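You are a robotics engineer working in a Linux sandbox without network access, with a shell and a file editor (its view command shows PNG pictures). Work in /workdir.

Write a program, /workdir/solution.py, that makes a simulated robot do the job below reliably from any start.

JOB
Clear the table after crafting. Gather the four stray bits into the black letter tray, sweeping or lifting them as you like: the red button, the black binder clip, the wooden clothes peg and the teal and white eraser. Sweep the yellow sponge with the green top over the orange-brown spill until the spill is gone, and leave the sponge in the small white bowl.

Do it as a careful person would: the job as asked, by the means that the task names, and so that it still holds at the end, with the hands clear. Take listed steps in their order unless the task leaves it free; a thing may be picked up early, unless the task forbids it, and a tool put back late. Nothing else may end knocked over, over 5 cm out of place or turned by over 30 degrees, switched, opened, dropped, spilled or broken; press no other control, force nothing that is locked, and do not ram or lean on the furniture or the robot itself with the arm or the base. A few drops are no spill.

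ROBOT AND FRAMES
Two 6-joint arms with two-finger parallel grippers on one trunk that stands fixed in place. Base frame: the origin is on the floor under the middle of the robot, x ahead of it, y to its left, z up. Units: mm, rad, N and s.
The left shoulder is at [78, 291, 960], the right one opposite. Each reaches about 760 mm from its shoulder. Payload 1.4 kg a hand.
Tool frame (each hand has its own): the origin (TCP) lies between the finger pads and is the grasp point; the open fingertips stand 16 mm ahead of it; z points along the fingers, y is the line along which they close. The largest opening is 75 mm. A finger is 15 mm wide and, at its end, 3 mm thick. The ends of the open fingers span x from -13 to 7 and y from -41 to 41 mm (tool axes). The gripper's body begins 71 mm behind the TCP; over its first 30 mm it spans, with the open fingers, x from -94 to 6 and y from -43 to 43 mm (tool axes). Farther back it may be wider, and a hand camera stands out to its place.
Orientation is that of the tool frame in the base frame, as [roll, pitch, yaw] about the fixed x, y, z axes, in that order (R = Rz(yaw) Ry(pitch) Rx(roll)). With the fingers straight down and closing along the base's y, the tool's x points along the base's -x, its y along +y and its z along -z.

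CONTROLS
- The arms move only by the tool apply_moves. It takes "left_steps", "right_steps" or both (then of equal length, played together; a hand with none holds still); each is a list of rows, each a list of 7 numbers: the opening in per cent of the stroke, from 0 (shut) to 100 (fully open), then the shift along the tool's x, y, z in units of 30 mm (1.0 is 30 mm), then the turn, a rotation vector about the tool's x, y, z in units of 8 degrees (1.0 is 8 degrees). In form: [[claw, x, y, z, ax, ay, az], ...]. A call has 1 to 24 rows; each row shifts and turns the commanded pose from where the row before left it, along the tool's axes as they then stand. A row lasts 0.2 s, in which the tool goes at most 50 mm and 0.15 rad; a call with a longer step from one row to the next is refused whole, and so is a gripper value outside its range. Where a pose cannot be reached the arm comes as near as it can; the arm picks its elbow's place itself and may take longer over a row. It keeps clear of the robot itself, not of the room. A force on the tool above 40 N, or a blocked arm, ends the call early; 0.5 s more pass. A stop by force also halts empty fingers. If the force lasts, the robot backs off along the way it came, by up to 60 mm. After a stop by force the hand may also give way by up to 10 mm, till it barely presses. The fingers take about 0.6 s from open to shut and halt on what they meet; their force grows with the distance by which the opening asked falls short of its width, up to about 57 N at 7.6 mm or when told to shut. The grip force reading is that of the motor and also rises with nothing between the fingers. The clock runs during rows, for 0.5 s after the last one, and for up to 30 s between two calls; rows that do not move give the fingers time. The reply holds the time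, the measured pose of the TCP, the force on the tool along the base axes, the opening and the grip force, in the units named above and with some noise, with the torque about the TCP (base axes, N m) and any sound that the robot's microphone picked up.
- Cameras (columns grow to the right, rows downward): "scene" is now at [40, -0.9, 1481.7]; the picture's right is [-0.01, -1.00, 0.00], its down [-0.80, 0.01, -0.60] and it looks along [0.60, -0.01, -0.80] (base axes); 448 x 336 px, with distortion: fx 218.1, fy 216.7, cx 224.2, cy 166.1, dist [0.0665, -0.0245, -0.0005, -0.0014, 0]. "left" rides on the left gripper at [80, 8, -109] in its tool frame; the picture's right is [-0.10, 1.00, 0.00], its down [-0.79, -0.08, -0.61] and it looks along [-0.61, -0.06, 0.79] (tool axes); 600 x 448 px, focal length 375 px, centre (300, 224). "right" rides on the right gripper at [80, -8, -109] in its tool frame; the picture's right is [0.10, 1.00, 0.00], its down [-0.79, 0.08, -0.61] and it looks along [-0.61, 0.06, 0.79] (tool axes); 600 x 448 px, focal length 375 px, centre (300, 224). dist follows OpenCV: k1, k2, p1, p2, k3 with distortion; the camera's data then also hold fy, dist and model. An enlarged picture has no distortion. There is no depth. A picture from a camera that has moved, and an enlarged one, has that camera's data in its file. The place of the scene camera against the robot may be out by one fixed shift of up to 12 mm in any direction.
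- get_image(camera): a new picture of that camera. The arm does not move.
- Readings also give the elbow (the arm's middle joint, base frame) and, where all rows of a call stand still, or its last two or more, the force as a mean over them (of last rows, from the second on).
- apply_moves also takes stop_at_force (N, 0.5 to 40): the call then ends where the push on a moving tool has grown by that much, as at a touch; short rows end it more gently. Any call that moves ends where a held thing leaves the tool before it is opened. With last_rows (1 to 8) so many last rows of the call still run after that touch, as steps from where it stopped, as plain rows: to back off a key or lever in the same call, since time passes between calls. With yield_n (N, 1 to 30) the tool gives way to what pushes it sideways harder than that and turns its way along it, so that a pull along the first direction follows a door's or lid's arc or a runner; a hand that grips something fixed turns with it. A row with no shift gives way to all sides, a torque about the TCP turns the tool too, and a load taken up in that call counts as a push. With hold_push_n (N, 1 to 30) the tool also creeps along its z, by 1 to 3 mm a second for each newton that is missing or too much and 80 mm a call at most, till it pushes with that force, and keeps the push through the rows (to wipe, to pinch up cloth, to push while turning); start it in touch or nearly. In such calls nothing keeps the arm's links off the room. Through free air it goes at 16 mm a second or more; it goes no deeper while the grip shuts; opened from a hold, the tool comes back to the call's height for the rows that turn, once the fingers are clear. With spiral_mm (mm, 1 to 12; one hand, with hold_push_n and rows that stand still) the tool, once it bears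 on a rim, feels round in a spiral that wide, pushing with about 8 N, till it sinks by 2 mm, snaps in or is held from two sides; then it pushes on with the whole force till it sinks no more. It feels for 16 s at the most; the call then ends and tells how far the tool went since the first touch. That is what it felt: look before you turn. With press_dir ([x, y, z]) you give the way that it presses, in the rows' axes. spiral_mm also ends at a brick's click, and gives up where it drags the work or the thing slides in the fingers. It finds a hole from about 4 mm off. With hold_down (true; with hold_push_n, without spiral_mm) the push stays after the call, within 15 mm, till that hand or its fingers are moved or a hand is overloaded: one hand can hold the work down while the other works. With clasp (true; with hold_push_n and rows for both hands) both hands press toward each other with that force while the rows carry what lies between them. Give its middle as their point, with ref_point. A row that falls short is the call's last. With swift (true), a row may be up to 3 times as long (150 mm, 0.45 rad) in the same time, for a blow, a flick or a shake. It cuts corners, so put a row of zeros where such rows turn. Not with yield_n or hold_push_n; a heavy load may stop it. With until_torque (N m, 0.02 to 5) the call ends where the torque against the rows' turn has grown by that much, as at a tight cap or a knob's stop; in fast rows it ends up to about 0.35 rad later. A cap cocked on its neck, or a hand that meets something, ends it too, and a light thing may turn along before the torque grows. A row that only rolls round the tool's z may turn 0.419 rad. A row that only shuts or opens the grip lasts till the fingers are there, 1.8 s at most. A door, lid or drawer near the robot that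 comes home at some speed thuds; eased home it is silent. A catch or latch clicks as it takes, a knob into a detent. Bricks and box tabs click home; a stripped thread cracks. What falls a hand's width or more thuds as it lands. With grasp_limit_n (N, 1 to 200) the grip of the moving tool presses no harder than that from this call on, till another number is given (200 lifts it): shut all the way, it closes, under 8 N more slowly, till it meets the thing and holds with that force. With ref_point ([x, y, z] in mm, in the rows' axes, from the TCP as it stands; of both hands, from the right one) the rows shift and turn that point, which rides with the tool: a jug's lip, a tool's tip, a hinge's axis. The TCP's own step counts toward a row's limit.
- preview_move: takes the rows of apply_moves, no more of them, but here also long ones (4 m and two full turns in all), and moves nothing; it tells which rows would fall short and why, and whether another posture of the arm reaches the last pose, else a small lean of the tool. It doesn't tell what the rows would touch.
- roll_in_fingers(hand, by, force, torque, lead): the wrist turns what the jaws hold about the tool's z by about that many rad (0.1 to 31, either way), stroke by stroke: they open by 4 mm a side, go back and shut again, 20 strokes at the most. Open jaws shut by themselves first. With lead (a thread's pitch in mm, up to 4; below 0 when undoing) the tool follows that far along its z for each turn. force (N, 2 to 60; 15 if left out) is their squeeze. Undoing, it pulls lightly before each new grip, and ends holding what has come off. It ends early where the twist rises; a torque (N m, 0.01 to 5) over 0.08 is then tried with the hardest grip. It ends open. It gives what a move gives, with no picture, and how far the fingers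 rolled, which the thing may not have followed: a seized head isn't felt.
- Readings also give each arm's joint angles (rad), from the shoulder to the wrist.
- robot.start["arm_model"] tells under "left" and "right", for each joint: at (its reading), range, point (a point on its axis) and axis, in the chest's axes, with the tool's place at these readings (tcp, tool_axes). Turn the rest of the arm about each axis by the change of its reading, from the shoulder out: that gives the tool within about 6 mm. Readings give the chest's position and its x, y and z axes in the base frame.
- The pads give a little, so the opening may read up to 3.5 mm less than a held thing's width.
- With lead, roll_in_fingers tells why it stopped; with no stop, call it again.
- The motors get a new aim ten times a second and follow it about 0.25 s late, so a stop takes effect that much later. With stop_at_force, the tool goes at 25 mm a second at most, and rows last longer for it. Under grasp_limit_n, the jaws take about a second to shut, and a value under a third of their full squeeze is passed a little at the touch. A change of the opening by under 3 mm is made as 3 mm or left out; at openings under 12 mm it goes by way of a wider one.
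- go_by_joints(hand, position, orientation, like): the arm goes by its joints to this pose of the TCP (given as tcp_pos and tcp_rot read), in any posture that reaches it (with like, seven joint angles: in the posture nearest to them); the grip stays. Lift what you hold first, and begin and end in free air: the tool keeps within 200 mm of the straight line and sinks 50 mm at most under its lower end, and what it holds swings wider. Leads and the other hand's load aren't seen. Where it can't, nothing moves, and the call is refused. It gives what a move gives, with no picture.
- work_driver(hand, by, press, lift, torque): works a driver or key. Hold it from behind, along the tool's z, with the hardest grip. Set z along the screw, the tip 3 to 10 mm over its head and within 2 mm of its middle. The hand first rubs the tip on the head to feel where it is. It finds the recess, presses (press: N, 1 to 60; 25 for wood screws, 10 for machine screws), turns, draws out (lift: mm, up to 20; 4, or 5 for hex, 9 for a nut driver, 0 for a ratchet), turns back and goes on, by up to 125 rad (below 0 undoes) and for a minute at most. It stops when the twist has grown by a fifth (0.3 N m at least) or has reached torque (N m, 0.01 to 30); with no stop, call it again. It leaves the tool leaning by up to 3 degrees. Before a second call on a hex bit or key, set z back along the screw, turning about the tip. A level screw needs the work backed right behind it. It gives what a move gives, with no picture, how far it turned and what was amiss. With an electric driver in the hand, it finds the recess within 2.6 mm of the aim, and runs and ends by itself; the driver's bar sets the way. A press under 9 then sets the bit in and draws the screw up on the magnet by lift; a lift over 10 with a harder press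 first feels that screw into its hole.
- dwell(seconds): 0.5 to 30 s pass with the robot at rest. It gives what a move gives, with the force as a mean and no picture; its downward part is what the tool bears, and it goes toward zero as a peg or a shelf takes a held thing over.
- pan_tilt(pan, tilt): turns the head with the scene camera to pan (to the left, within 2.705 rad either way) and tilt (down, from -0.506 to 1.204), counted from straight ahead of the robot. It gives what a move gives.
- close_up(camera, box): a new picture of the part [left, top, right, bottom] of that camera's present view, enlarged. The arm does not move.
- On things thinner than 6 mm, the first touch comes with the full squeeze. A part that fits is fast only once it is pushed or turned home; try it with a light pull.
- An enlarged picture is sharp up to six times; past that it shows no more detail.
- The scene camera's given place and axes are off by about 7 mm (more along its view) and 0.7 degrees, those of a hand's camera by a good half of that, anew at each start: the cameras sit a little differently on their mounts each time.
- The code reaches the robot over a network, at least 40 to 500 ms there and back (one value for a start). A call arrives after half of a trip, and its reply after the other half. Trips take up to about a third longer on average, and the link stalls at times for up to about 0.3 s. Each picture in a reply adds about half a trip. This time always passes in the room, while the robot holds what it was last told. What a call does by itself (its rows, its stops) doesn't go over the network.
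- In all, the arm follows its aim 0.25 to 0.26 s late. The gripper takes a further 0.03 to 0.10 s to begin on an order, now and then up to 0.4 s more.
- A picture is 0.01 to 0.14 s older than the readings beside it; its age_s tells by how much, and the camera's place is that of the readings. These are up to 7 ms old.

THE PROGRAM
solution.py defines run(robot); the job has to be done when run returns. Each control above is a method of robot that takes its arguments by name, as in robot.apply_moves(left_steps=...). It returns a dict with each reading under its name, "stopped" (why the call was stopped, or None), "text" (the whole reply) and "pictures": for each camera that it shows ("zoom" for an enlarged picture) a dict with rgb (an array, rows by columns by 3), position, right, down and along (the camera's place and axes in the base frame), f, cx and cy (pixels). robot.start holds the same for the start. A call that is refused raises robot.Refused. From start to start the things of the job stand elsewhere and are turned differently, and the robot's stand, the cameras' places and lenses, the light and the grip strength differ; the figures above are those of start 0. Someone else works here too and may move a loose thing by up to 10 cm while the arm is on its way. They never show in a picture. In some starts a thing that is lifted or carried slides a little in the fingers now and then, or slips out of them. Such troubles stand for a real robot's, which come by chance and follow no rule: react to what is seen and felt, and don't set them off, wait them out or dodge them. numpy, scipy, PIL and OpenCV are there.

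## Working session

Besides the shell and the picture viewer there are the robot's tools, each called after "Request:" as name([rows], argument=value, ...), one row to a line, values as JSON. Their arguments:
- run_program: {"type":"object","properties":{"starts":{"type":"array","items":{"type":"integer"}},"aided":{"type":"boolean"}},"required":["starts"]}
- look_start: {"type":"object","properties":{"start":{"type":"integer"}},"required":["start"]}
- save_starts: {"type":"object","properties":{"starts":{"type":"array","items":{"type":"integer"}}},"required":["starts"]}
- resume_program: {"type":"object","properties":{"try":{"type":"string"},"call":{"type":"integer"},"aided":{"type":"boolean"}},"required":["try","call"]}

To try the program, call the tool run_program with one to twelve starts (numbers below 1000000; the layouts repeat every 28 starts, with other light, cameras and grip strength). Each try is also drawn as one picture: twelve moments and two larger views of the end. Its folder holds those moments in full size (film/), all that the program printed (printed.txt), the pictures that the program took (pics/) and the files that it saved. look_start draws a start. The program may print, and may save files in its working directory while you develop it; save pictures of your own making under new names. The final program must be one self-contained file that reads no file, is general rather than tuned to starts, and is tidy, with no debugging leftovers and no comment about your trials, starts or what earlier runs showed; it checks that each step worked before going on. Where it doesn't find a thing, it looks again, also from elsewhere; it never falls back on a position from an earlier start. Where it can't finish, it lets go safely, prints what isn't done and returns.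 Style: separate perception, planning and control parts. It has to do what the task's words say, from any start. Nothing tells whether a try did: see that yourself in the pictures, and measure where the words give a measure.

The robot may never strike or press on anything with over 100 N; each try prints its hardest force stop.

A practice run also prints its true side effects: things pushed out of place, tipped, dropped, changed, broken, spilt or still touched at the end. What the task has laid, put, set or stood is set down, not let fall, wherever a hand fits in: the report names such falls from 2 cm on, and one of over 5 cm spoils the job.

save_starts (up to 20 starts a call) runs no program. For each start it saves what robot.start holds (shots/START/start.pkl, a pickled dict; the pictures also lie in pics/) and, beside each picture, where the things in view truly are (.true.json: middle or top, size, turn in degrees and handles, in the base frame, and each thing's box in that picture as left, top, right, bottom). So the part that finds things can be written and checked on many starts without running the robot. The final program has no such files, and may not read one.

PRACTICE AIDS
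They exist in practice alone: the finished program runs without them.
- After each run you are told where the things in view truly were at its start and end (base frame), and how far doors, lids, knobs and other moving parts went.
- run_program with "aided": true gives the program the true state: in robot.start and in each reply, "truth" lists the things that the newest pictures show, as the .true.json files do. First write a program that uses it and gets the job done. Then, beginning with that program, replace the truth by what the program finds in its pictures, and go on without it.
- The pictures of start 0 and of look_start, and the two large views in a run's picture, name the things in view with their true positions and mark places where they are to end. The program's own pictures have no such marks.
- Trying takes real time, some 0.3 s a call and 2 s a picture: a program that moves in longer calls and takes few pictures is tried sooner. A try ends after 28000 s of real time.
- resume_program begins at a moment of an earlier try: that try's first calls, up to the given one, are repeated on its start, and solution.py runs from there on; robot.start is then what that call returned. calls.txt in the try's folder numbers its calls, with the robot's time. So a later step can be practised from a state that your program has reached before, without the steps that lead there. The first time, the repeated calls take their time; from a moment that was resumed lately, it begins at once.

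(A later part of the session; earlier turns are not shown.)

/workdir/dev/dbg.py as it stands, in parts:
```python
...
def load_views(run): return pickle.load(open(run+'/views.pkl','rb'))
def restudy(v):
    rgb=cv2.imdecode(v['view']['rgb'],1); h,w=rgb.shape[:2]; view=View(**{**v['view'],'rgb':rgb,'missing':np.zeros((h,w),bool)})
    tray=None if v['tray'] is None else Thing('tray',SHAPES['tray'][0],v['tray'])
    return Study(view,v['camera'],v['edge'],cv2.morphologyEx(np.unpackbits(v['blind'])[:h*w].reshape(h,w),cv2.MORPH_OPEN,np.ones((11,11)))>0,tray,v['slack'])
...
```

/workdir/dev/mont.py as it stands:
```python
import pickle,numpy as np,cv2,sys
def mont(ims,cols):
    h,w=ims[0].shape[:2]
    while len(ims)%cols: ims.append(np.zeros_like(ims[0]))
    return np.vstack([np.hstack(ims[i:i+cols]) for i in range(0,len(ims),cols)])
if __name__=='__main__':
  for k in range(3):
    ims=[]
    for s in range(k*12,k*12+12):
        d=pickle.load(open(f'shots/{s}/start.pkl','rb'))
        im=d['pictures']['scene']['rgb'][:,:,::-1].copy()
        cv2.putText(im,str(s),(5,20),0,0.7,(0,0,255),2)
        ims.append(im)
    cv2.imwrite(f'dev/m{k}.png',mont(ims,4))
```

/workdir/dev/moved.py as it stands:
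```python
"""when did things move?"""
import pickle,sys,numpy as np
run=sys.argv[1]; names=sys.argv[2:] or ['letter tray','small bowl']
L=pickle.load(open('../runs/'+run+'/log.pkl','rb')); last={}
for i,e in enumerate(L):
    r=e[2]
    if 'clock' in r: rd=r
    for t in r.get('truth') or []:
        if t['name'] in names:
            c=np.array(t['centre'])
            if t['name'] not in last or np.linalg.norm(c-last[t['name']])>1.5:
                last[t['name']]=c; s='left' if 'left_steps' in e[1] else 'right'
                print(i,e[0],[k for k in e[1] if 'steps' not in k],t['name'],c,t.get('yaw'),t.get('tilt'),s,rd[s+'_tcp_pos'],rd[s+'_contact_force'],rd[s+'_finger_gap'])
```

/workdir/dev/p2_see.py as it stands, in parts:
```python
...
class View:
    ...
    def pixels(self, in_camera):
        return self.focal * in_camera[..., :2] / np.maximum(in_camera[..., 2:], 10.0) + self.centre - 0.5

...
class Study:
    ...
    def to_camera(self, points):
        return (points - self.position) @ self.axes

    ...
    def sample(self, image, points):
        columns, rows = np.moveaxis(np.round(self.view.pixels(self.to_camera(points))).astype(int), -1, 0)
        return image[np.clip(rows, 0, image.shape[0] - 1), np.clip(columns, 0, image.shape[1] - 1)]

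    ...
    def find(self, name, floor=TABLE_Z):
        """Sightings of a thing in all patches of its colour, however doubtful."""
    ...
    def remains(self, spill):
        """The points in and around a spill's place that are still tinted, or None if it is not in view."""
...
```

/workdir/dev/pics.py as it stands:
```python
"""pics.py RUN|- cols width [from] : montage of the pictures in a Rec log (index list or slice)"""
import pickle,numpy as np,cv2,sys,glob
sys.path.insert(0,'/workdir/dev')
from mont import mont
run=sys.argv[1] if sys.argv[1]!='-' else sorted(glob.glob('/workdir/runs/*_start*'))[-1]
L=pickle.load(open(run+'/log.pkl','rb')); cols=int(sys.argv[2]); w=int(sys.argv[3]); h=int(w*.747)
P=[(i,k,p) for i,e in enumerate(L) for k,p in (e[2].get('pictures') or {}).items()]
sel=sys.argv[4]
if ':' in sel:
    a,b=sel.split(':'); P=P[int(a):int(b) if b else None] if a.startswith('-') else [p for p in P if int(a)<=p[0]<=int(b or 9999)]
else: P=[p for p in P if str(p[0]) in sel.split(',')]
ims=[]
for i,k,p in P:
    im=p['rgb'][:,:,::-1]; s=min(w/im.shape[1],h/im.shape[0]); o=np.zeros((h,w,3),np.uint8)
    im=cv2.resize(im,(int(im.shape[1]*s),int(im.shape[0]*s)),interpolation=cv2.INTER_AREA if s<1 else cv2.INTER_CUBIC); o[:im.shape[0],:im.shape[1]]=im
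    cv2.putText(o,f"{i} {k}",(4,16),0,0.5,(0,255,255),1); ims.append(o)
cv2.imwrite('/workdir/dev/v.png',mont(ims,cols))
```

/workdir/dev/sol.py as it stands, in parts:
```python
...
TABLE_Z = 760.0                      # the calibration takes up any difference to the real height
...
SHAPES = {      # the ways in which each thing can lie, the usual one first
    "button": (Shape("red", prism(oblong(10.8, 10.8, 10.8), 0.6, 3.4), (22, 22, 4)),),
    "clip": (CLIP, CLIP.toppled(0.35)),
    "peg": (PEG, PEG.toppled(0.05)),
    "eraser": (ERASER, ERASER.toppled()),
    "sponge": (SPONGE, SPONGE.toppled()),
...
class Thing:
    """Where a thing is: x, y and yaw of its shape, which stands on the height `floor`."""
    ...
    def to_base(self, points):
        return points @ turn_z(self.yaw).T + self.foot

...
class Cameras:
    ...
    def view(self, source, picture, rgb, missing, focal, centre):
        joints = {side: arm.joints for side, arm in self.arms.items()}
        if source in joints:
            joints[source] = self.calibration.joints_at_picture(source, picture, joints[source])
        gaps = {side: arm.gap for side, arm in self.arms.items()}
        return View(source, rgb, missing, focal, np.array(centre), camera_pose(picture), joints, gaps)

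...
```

View /workdir/dev/v.png

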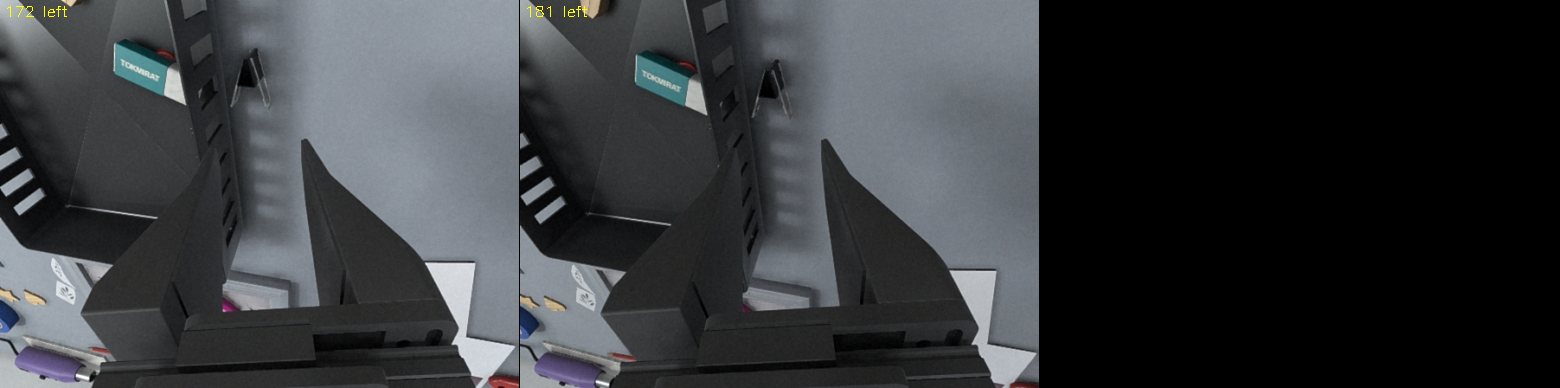

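View /workdir/runs/018_start26/film.png

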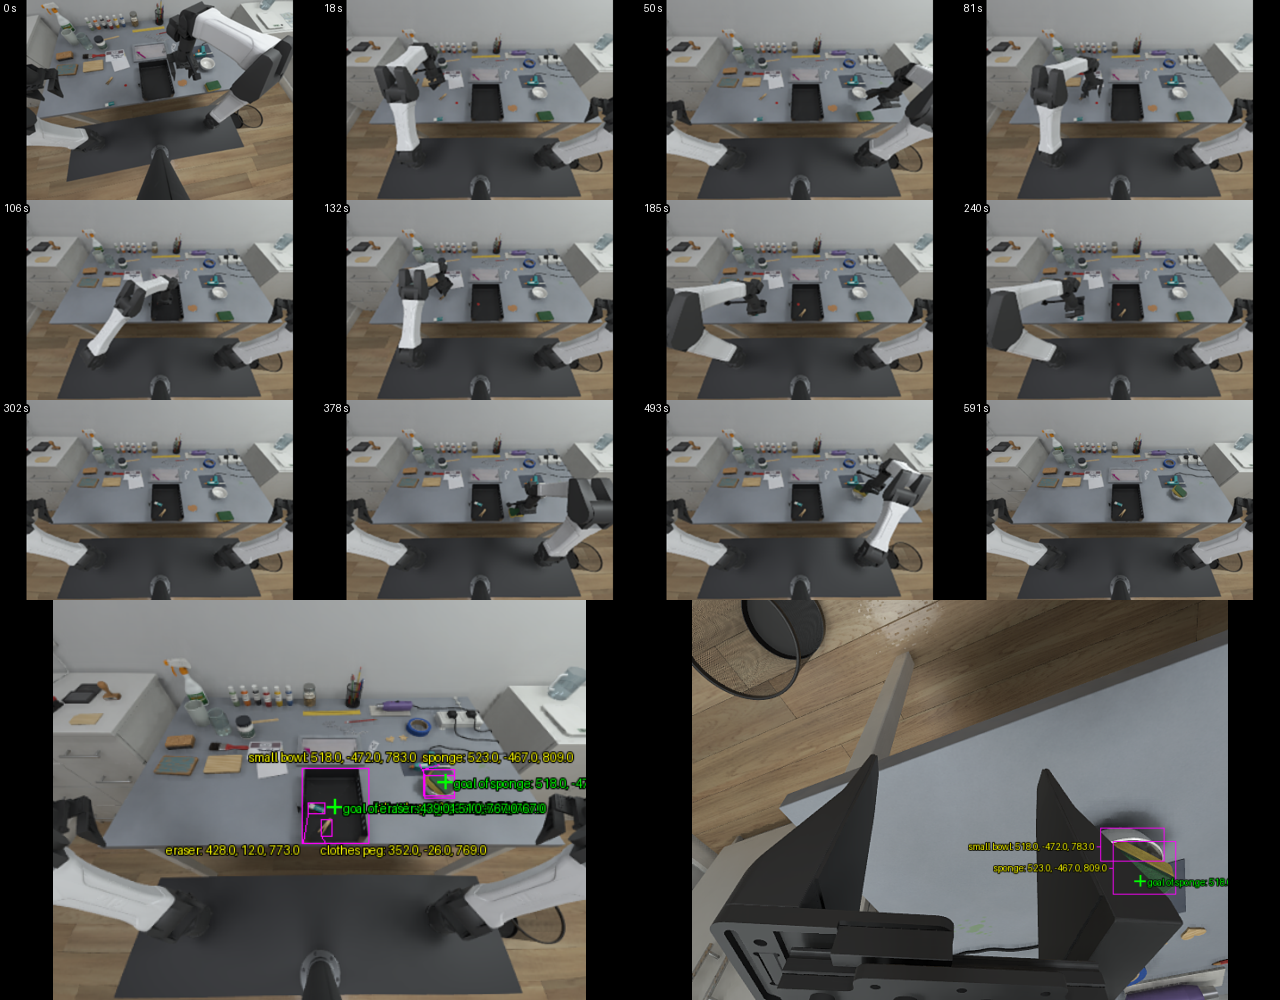

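```bash
cd /workdir/dev; python moved.py 018_start20 'letter tray' | head -30; echo; python moved.py 018_start24 'letter tray'; echo; python moved.py 018_start20 'binder clip' | head -20; python - <<'E'
import pickle,numpy as np
L=pickle.load(open('../runs/018_start26/log.pkl','rb'))
for i in range(112,120):
    e=L[i]; r=e[2]
    if 'clock' in r: print(i,e[0],{k:(len(v) if 'steps' in k else v) for k,v in e[1].items()},r['clock'],r['left_tcp_pos'],r['left_contact_force'],r['left_joint angles'],r['stopped'], r['text'][-300:] if i in (116,117) else '')
E
```

```text
0 start [] letter tray [490.   0. 792.] -90.0 0 right [256.9, -95.7, 1016.2] [-0.5, 0.3, -0.7] 75.0
75 apply_moves [] letter tray [488.   2. 792.] -90.0 0 left [485.2, 19.9, 784.4] [-2.0, 0.7, 3.5] 39.4
132 apply_moves [] letter tray [495.   2. 792.] -90.0 0 left [417.1, 12.7, 781.5] [-4.4, 2.7, 5.3] 36.0
158 apply_moves [] letter tray [496.   4. 792.] -90.0 0 left [538.9, 0.4, 794.1] [-1.9, 1.3, 3.9] 46.2
186 apply_moves [] letter tray [494.   3. 792.] -90.0 0 left [409.3, -65.5, 785.3] [-4.1, 3.1, 5.5] 45.7

0 start [] letter tray [490. -50. 792.] -90.0 0 right [301.8, -149.4, 1019.6] [0.4, -1.0, 0.3] 75.0
103 apply_moves [] letter tray [491. -47. 792.] -91.0 0 left [397.8, -96.4, 787.2] [0.6, 0.1, 4.9] 46.2
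154 apply_moves [] letter tray [499. -45. 792.] -91.0 0 left [463.8, -8.6, 785.4] [-1.0, 0.2, 4.9] 46.5

0 start [] binder clip [548. 267. 772.] 86.0 0 right [256.9, -95.7, 1016.2] [-0.5, 0.3, -0.7] 75.0
98 apply_moves ['grasp_limit_n'] binder clip [543. 267. 773.] 77.0 0 left [539.1, 273.7, 776.9] [-4.7, 0.8, 4.7] 17.3
100 apply_moves [] binder clip [536. 250. 772.] 52.0 0 left [535.6, 274.9, 802.9] [0.1, 0.2, 0.2] 0.0
101 apply_moves [] binder clip [550. 241. 761.] 66.0 90 left [535.5, 274.9, 802.9] [-0.9, -0.5, -0.7] 46.6
175 apply_moves ['grasp_limit_n'] binder clip [547. 243. 761.] 65.0 89 left [553.8, 250.9, 776.4] [-6.0, 1.1, 4.1] 24.8
177 apply_moves [] binder clip [541. 243. 835.] 65.0 90 left [548.1, 251.2, 851.7] [-3.1, 0.2, -2.3] 24.8
178 apply_moves [] binder clip [538. 243. 857.] 65.0 90 left [544.7, 251.0, 874.8] [1.7, -0.1, -2.5] 24.8
179 apply_moves [] binder clip [409. -58. 871.] 64.0 88 left [411.4, -57.7, 891.5] [-6.2, 6.2, -0.7] 24.8
180 apply_moves [] binder clip [401. -58. 860.] 65.0 89 left [403.6, -58.0, 880.8] [0.7, -1.1, 1.2] 24.8
182 apply_moves ['hold_push_n', 'press_dir'] binder clip [405. -62. 788.] 65.0 89 left [407.0, -63.3, 808.7] [0.3, 0.4, 2.0] 24.8
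183 apply_moves ['hold_push_n', 'press_dir'] binder clip [405. -62. 769.] 65.0 89 left [408.2, -62.5, 789.5] [-7.6, 5.8, 1.8] 24.8
184 apply_moves ['hold_push_n', 'press_dir'] binder clip [404. -61. 765.] 65.0 90 left [405.8, -62.6, 785.3] [-4.5, 5.0, 4.1] 24.8
112 apply_moves {'left_steps': 7} 183.9 [312.2, 289.5, 860.9] [-0.7, -0.2, -2.7] [0.216, 0.113, 0.0, 2.204, 0.864, 1.58, -1.279] None 
113 apply_moves {'left_steps': 1} 184.7 [312.8, 288.9, 869.5] [0.3, -0.5, -2.2] [0.218, 0.098, 0.0, 2.182, 0.899, 1.58, -1.279] None 
114 apply_moves {'left_steps': 9} 187.3 [377.3, 38.0, 873.4] [-8.0, 6.8, -1.5] [0.719, 0.777, 0.0, 1.173, 1.199, 1.576, -0.262] None 
116 apply_moves {'left_steps': 24, 'hold_push_n': 2.0, 'press_dir': [0.01181222491287045, -0.00530123881312116, 0.9999161805919804]} 192.8 [377.5, 36.3, 848.0] [2.9, -2.7, 4.6] [0.723, 0.796, 0.0, 1.241, 1.103, 1.576, -0.26] None .0
right_joint angles: [-1.049, 0.276, 0.0, 1.525, 1.325, 1.567, -0.569]
right_elbow: [106.2, -379.9, 1213.9]
left joints allow a turn about the tool's z of: [1.745, -2.269]
chest position: [-0.0, -0.2, 960.0]
chest axes: [[1.0, 0.0, 0.0], [0.0, 1.0, 0.0], [0.0, 0.0, 1.0]]
head pan, tilt: [0.0, 1.0]
117 apply_moves {'left_steps': 20, 'hold_push_n': 2.0, 'press_dir': [0.0208562502126047, -0.007062525253091218, 0.999757539388485]} 197.4 [377.5, 36.5, 847.2] [2.4, -1.4, 4.7] [0.723, 0.796, 0.0, 1.244, 1.098, 1.576, -0.26] None .1
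right_joint angles: [-1.049, 0.276, 0.0, 1.525, 1.325, 1.567, -0.569]
right_elbow: [106.2, -379.9, 1213.9]
left joints allow a turn about the tool's z of: [1.745, -2.269]
chest position: [-0.0, -0.2, 960.0]
chest axes: [[1.0, 0.0, 0.0], [0.0, 1.0, 0.0], [0.0, 0.0, 1.0]]
head pan, tilt: [0.0, 1.0]
118 apply_moves {'left_steps': 2} 198.4 [376.8, 38.2, 856.3] [-0.1, -0.2, -0.6] [0.721, 0.796, 0.0, 1.21, 1.147, 1.576, -0.26] None 
119 apply_moves {'left_steps': 1} 199.2 [375.4, 39.8, 861.9] [-2.4, 2.0, -3.2] [0.721, 0.794, 0.0, 1.19, 1.18, 1.576, -0.262] None 
```

```bash
cd /workdir/dev; python pics.py ../runs/018_start20 3 520 84:104
```

```text
(no output)
```

View /workdir/dev/v.png

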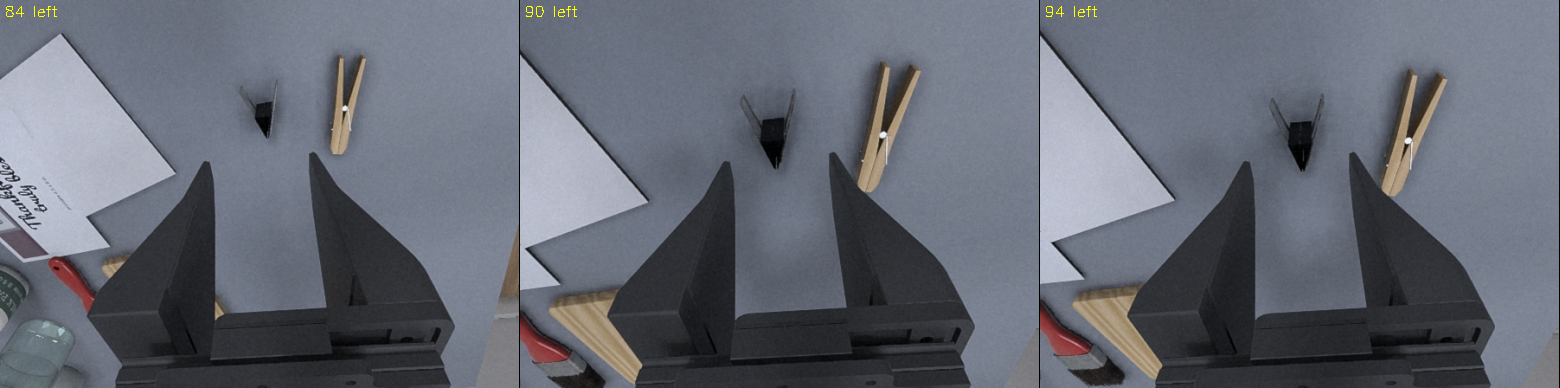

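```bash
cd /workdir/dev; python - <<'E'
import pickle,numpy as np
from dbg import *
L=pickle.load(open('../runs/018_start26/log.pkl','rb'))
for i in list(range(110,120))+list(range(152,162)):
    e=L[i]; r=e[2]
    print(i,e[0],r.get('left_tcp_pos'),r.get('left_tcp_rot'),[(t['name'],t['centre'],t.get('yaw'),t.get('tilt')) for t in r.get('truth') or [] if t['name'] in('eraser','letter tray','button','clothes peg')])
V=load_views('../runs/018_start26')
for k in V:
    if 60<k<162: print(k,V[k]['view']['source'],V[k]['tray'], V[k]['things'].get('eraser'))
E
python pics.py ../runs/018_start26 3 520 115,153,154,155,156
```

```text
110 apply_moves [315.2, 287.7, 774.8] [-3.129, -0.014, 1.644] [('button', [431.0, 11.0, 766.0], 73.0, 0), ('letter tray', [439.0, -51.0, 792.0], -90.0, 0), ('clothes peg', [352.0, -26.0, 769.0], -36.0, 0), ('eraser', [313.0, 291.0, 766.0], 96.0, 0)]
111 apply_moves [315.1, 287.7, 774.8] [-3.129, -0.014, 1.644] [('button', [431.0, 11.0, 766.0], 73.0, 0), ('letter tray', [439.0, -51.0, 792.0], -90.0, 0), ('clothes peg', [352.0, -26.0, 769.0], -36.0, 0), ('eraser', [313.0, 291.0, 766.0], 96.0, 0)]
112 apply_moves [312.2, 289.5, 860.9] [-3.109, -0.019, 1.646] [('button', [431.0, 11.0, 766.0], 73.0, 0), ('letter tray', [439.0, -51.0, 792.0], -90.0, 0), ('clothes peg', [352.0, -26.0, 769.0], -36.0, 0), ('eraser', [310.0, 292.0, 845.0], 96.0, 1)]
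113 apply_moves [312.8, 288.9, 869.5] [-3.11, -0.019, 1.644] [('button', [431.0, 11.0, 766.0], 73.0, 0), ('letter tray', [439.0, -51.0, 792.0], -90.0, 0), ('clothes peg', [352.0, -26.0, 769.0], -36.0, 0), ('eraser', [311.0, 292.0, 854.0], 96.0, 1)]
114 apply_moves [377.3, 38.0, 873.4] [3.138, -0.007, 2.161] [('button', [431.0, 11.0, 766.0], 73.0, 0), ('letter tray', [439.0, -51.0, 792.0], -90.0, 0), ('clothes peg', [352.0, -26.0, 769.0], -36.0, 0), ('eraser', [375.0, 41.0, 856.0], 126.0, 2)]
115 close_up None None [('button', [431.0, 11.0, 766.0], 73.0, 0), ('letter tray', [439.0, -51.0, 792.0], -90.0, 0), ('clothes peg', [352.0, -26.0, 769.0], -36.0, 0), ('eraser', [375.0, 41.0, 856.0], 126.0, 2)]
116 apply_moves [377.5, 36.3, 848.0] [3.136, 0.002, 2.159] [('button', [431.0, 11.0, 766.0], 73.0, 0), ('letter tray', [439.0, -51.0, 792.0], -90.0, 0), ('clothes peg', [352.0, -26.0, 769.0], -36.0, 0), ('eraser', [376.0, 40.0, 831.0], 126.0, 1)]
117 apply_moves [377.5, 36.5, 847.2] [3.134, 0.002, 2.159] [('button', [431.0, 11.0, 766.0], 73.0, 0), ('letter tray', [439.0, -51.0, 792.0], -90.0, 0), ('clothes peg', [352.0, -26.0, 769.0], -36.0, 0), ('eraser', [375.0, 40.0, 830.0], 126.0, 2)]
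118 apply_moves [376.8, 38.2, 856.3] [3.138, -0.012, 2.161] [('button', [431.0, 11.0, 766.0], 73.0, 0), ('letter tray', [439.0, -51.0, 792.0], -90.0, 0), ('clothes peg', [352.0, -26.0, 769.0], -36.0, 0), ('eraser', [375.0, 41.0, 839.0], 126.0, 2)]
119 apply_moves [375.4, 39.8, 861.9] [-3.142, -0.024, 2.161] [('button', [431.0, 11.0, 766.0], 73.0, 0), ('letter tray', [439.0, -51.0, 792.0], -90.0, 0), ('clothes peg', [352.0, -26.0, 769.0], -36.0, 0), ('eraser', [373.0, 43.0, 844.0], 126.0, 3)]
152 apply_moves [313.9, 286.4, 860.8] [-3.105, -0.012, 1.642] [('letter tray', [439.0, -51.0, 792.0], -90.0, 0), ('clothes peg', [352.0, -26.0, 769.0], -36.0, 0), ('eraser', [312.0, 291.0, 851.0], 97.0, 1)]
153 apply_moves [314.2, 286.5, 869.8] [-3.105, -0.012, 1.642] [('letter tray', [439.0, -51.0, 792.0], -90.0, 0), ('clothes peg', [352.0, -26.0, 769.0], -36.0, 0), ('eraser', [312.0, 290.0, 860.0], 96.0, 1)]
154 apply_moves [435.3, 3.5, 875.7] [3.135, 0.0, 1.133] [('letter tray', [439.0, -51.0, 792.0], -90.0, 0), ('clothes peg', [352.0, -26.0, 769.0], -36.0, 0), ('eraser', [436.0, 9.0, 864.0], 67.0, 1)]
155 apply_moves [434.4, 2.4, 867.9] [-3.127, -0.007, 1.115] [('letter tray', [439.0, -51.0, 792.0], -90.0, 0), ('clothes peg', [352.0, -26.0, 769.0], -36.0, 0), ('eraser', [435.0, 8.0, 856.0], 66.0, 1)]
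156 close_up None None [('button', [431.0, 11.0, 766.0], 73.0, 0), ('letter tray', [439.0, -51.0, 792.0], -90.0, 0), ('clothes peg', [352.0, -26.0, 769.0], -36.0, 0), ('eraser', [435.0, 8.0, 856.0], 66.0, 1)]
157 apply_moves [434.1, 1.1, 796.2] [-3.133, -0.005, 1.112] [('button', [431.0, 11.0, 766.0], 73.0, 0), ('letter tray', [439.0, -51.0, 792.0], -90.0, 0), ('clothes peg', [352.0, -26.0, 769.0], -36.0, 0), ('eraser', [434.0, 8.0, 784.0], 66.0, 1)]
158 apply_moves [434.3, 1.6, 785.2] [-3.133, -0.005, 1.112] [('button', [431.0, 11.0, 766.0], 73.0, 0), ('letter tray', [439.0, -51.0, 792.0], -90.0, 0), ('clothes peg', [352.0, -26.0, 769.0], -36.0, 0), ('eraser', [434.0, 8.0, 773.0], 66.0, 1)]
159 apply_moves [434.3, 1.5, 785.1] [-3.135, -0.007, 1.111] [('button', [431.0, 11.0, 766.0], 73.0, 0), ('letter tray', [439.0, -51.0, 792.0], -90.0, 0), ('clothes peg', [352.0, -26.0, 769.0], -36.0, 0), ('eraser', [434.0, 8.0, 773.0], 66.0, 1)]
160 apply_moves [439.1, -0.7, 785.5] [3.128, -0.009, 1.105] [('button', [426.0, 14.0, 766.0], 73.0, 1), ('letter tray', [439.0, -51.0, 792.0], -90.0, 0), ('clothes peg', [352.0, -26.0, 769.0], -36.0, 0), ('eraser', [429.0, 11.0, 773.0], 67.0, 0)]
161 apply_moves [435.5, 4.2, 844.8] [-3.108, -0.024, 1.103] [('button', [425.0, 14.0, 766.0], 73.0, 0), ('letter tray', [439.0, -51.0, 792.0], -90.0, 0), ('clothes peg', [352.0, -26.0, 769.0], -36.0, 0), ('eraser', [428.0, 12.0, 773.0], 67.0, 0)]
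63 scene [447.9 -52.2   0. ] [313.7 293.3   1.7]
73 left [447.9 -52.2   0. ] [313.7 293.3   1.7]
78 left [447.9 -52.2   0. ] [313.7 293.3   1.7]
80 left [447.9 -52.2   0. ] [313.7 293.3   1.7]
89 scene [447.9 -52.2   0. ] [313.7 293.3   1.7]
92 scene [400.8 -49.    1.6] [313.7 293.3   1.7]
101 left [400.8 -49.    1.6] [313.7 293.3   1.7]
104 left [400.8 -49.    1.6] [314.1 292.    1.7]
115 scene [400.8 -49.    1.6] [313.1 291.3   1.7]
136 scene [447.6 -52.5   0. ] [313.1 291.3   1.7]
139 scene [447.7 -52.5   0. ] [317.1 292.3   1.7]
142 left [447.7 -52.5   0. ] [317.5 292.5   1.7]
144 left [447.7 -52.5   0. ] [317.1 290.5   1.7]
156 scene [447.7 -52.5   0. ] [316.6 289.1   1.7]
```

View /workdir/dev/v.png

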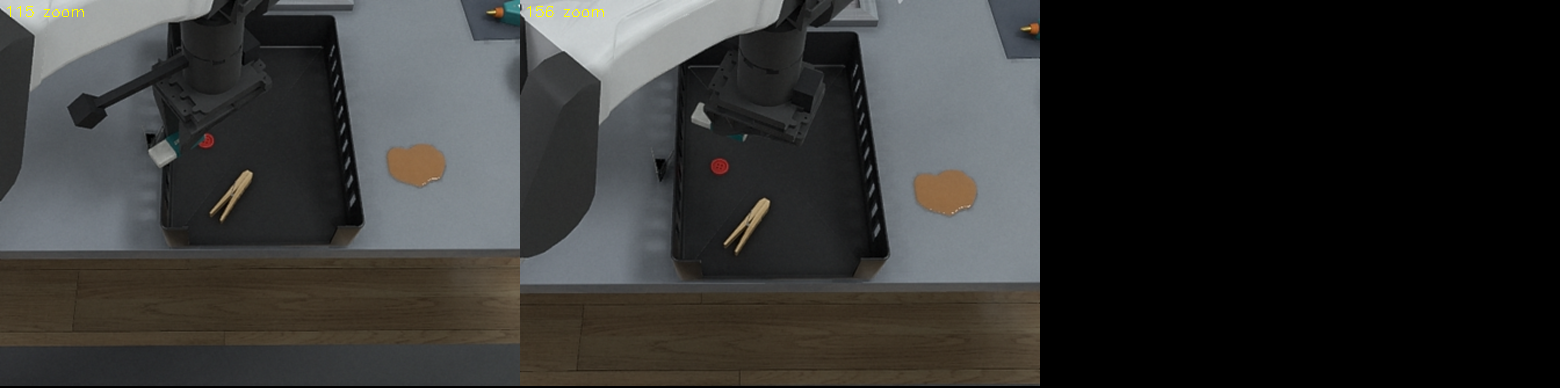

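```bash
cd /workdir/dev; cat > t_rem.py <<'E'
"""t_rem.py RUN:k,k ... tint maps of the spill's place"""
from dbg import *
from mont import mont
ims=[]
for a in sys.argv[1:]:
    run,ks=a.split(':'); V=load_views('../runs/'+run)
    first=V[sorted(V)[0]]; 
    ks=[int(k) for k in ks.split(',')]
    k0=max(k for k in V if V[k]['view']['source']=='scene' and k<60); st0=restudy(V[k0])
    stains=[s for s in st0.stains('brown',[]) if 25<np.ptp(s[:,:2],axis=0).min() and np.ptp(s,axis=0).max()<140]
    spill=min(stains,key=lambda s:np.linalg.norm(s.mean(0)[:2]-V[k0]['tray'][:2]-[-35,-190]))
    for k in ks:
        k=min(V,key=lambda j:abs(j-k)); st=restudy(V[k]); m=spill.mean(0)
        g=np.stack(np.broadcast_arrays(m[0]+np.arange(90,-90,-.5)[:,None],m[1]+np.arange(90,-90,-.5),TABLE_Z),axis=-1)
        rgb=st.sample(st.view.rgb,g)[...,::-1]; c=st.sample(st.relative,g); t=cv2.GaussianBlur((c[...,0]-c[...,2])/c.mean(2),(0,0),4)
        t=t-np.median(t); tm=cv2.applyColorMap(np.clip(t/0.1*200+40,0,255).astype(np.uint8),cv2.COLORMAP_JET)
        rem=st.remains(spill); rgb=np.ascontiguousarray(rgb).astype(np.uint8)
        for p in ([] if rem is None else rem): cv2.circle(tm,(int((m[1]+90-p[1])*2),int((m[0]+90-p[0])*2)),1,(255,255,255),-1)
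        hull=cv2.convexHull(np.c_[(m[1]+90-spill[:,1])*2,(m[0]+90-spill[:,0])*2].astype(np.int32)); cv2.polylines(tm,[hull],True,(0,0,0),1)
        cv2.putText(rgb,f'{run} {k}',(4,14),0,.45,(0,255,255),1); ims+=[rgb,tm]
        print(run,k,None if rem is None else len(rem),'max tint',round(float(t[90:270,90:270].max()),3))
cv2.imwrite('v.png',mont(ims,4))
E
python t_rem.py 018_start24:241,317 018_start20:287,365 018_start26:290,305
```

```text
018_start24 242 40 max tint 0.306
018_start24 318 0 max tint 0.009
018_start20 288 52 max tint 0.416
018_start20 366 0 max tint 0.013
018_start26 291 0 max tint 0.008
018_start26 309 0 max tint 0.011
```

View /workdir/dev/v.png

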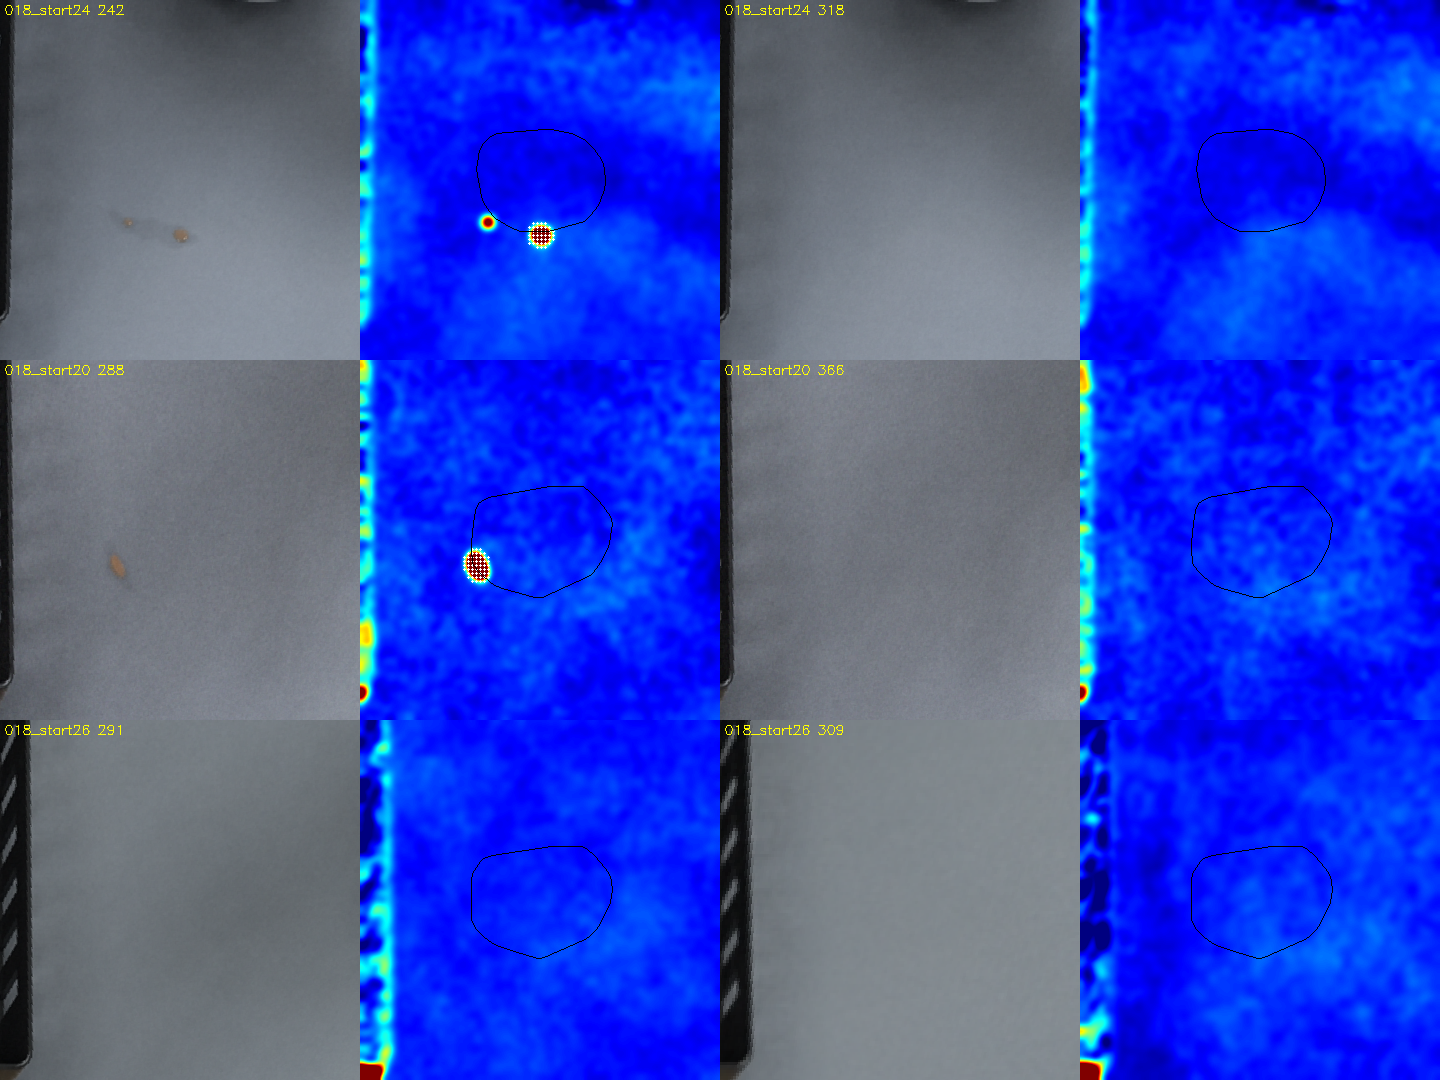

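```bash
cd /workdir/dev; cat > t_tray.py <<'E'
from dbg import *
from mont import mont
ims=[]
for run in sys.argv[1:]:
    V=load_views('../runs/'+run)
    for k,v in V.items():
        if v['view']['source']!='scene' or v['tray'] is None: continue
        st=restudy(v)
        if st.view.rgb.shape[1]>900: continue
        tray=Thing('tray',SHAPES['tray'][0],v['tray'])
        if st.tray.mean()<0.2: continue
        S=st.find('tray'); im=np.ascontiguousarray(st.view.rgb[...,::-1]).astype(np.uint8)
        im[st.blind]=im[st.blind]*0.6+np.array([0,0,90]); d=st.classes['dark']&~st.blind&st.table; im[d]=im[d]*0.6+np.array([90,0,0])
        for s in S: cv2.polylines(im,[cv2.convexHull(np.round(st.view.pixels(st.to_camera(s.thing.to_base(s.thing.shape.coloured)))).astype(np.int32))],True,(0,255,0),1)
        print(run,k,v['tray'],[(s.thing.place,round(s.doubt,2),s.trusted.sum()) for s in S])
        im=cv2.resize(im,(380,285)); cv2.putText(im,f'{run} {k}',(4,14),0,.45,(0,255,255),1); ims.append(im)
cv2.imwrite('v.png',mont(ims,4))
E
python t_tray.py 018_start26 018_start24 018_start20
```

```text
018_start26 63 [447.9 -52.2   0. ] [(array([450.1, -51.1,   3.2]), np.float64(0.44), np.int64(15))]
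018_start26 89 [447.9 -52.2   0. ] [(array([402.4, -48.6,   1.6]), np.float64(0.77), np.int64(15))]
018_start26 92 [400.8 -49.    1.6] [(array([402.7, -47.2,   4.7]), np.float64(0.68), np.int64(14))]
018_start26 115 [400.8 -49.    1.6] [(array([447.4, -54.2,   0. ]), np.float64(1.33), np.int64(15))]
018_start26 156 [447.7 -52.5   0. ] [(array([449.5, -48.9,   3.2]), np.float64(0.45), np.int64(12))]
018_start26 291 [447.7 -52.4   3.1] []
018_start24 72 [489.8 -56.6   3.1] [(array([492.6, -55.3,   0. ]), np.float64(0.37), np.int64(15))]
018_start24 98 [489.8 -56.6   3.1] [(array([455.5, -29.7,   3.5]), np.float64(2.54), np.int64(13))]
018_start24 124 [489.8 -56.6   3.1] [(array([491.6, -51.3,   3.2]), np.float64(0.41), np.int64(15))]
018_start24 149 [489.8 -56.6   3.1] [(array([491.7, -53.5,   3.1]), np.float64(0.27), np.int64(18))]
018_start20 70 [490.5  -5.    0. ] [(array([490.7,  -2.3,   3.2]), np.float64(0.6), np.int64(12))]
018_start20 127 [476.6  -0.9   6.3] []
018_start20 151 [476.6  -0.9   6.3] [(array([496.1,  -1. ,   3.2]), np.float64(0.48), np.int64(16))]
018_start20 153 [496.6  -0.8   3.2] [(array([498.1,  -3.3,   3.1]), np.float64(0.28), np.int64(18))]
018_start20 181 [496.6  -0.8   3.2] [(array([503.1,  -5.3,   6.3]), np.float64(0.61), np.int64(14))]
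```

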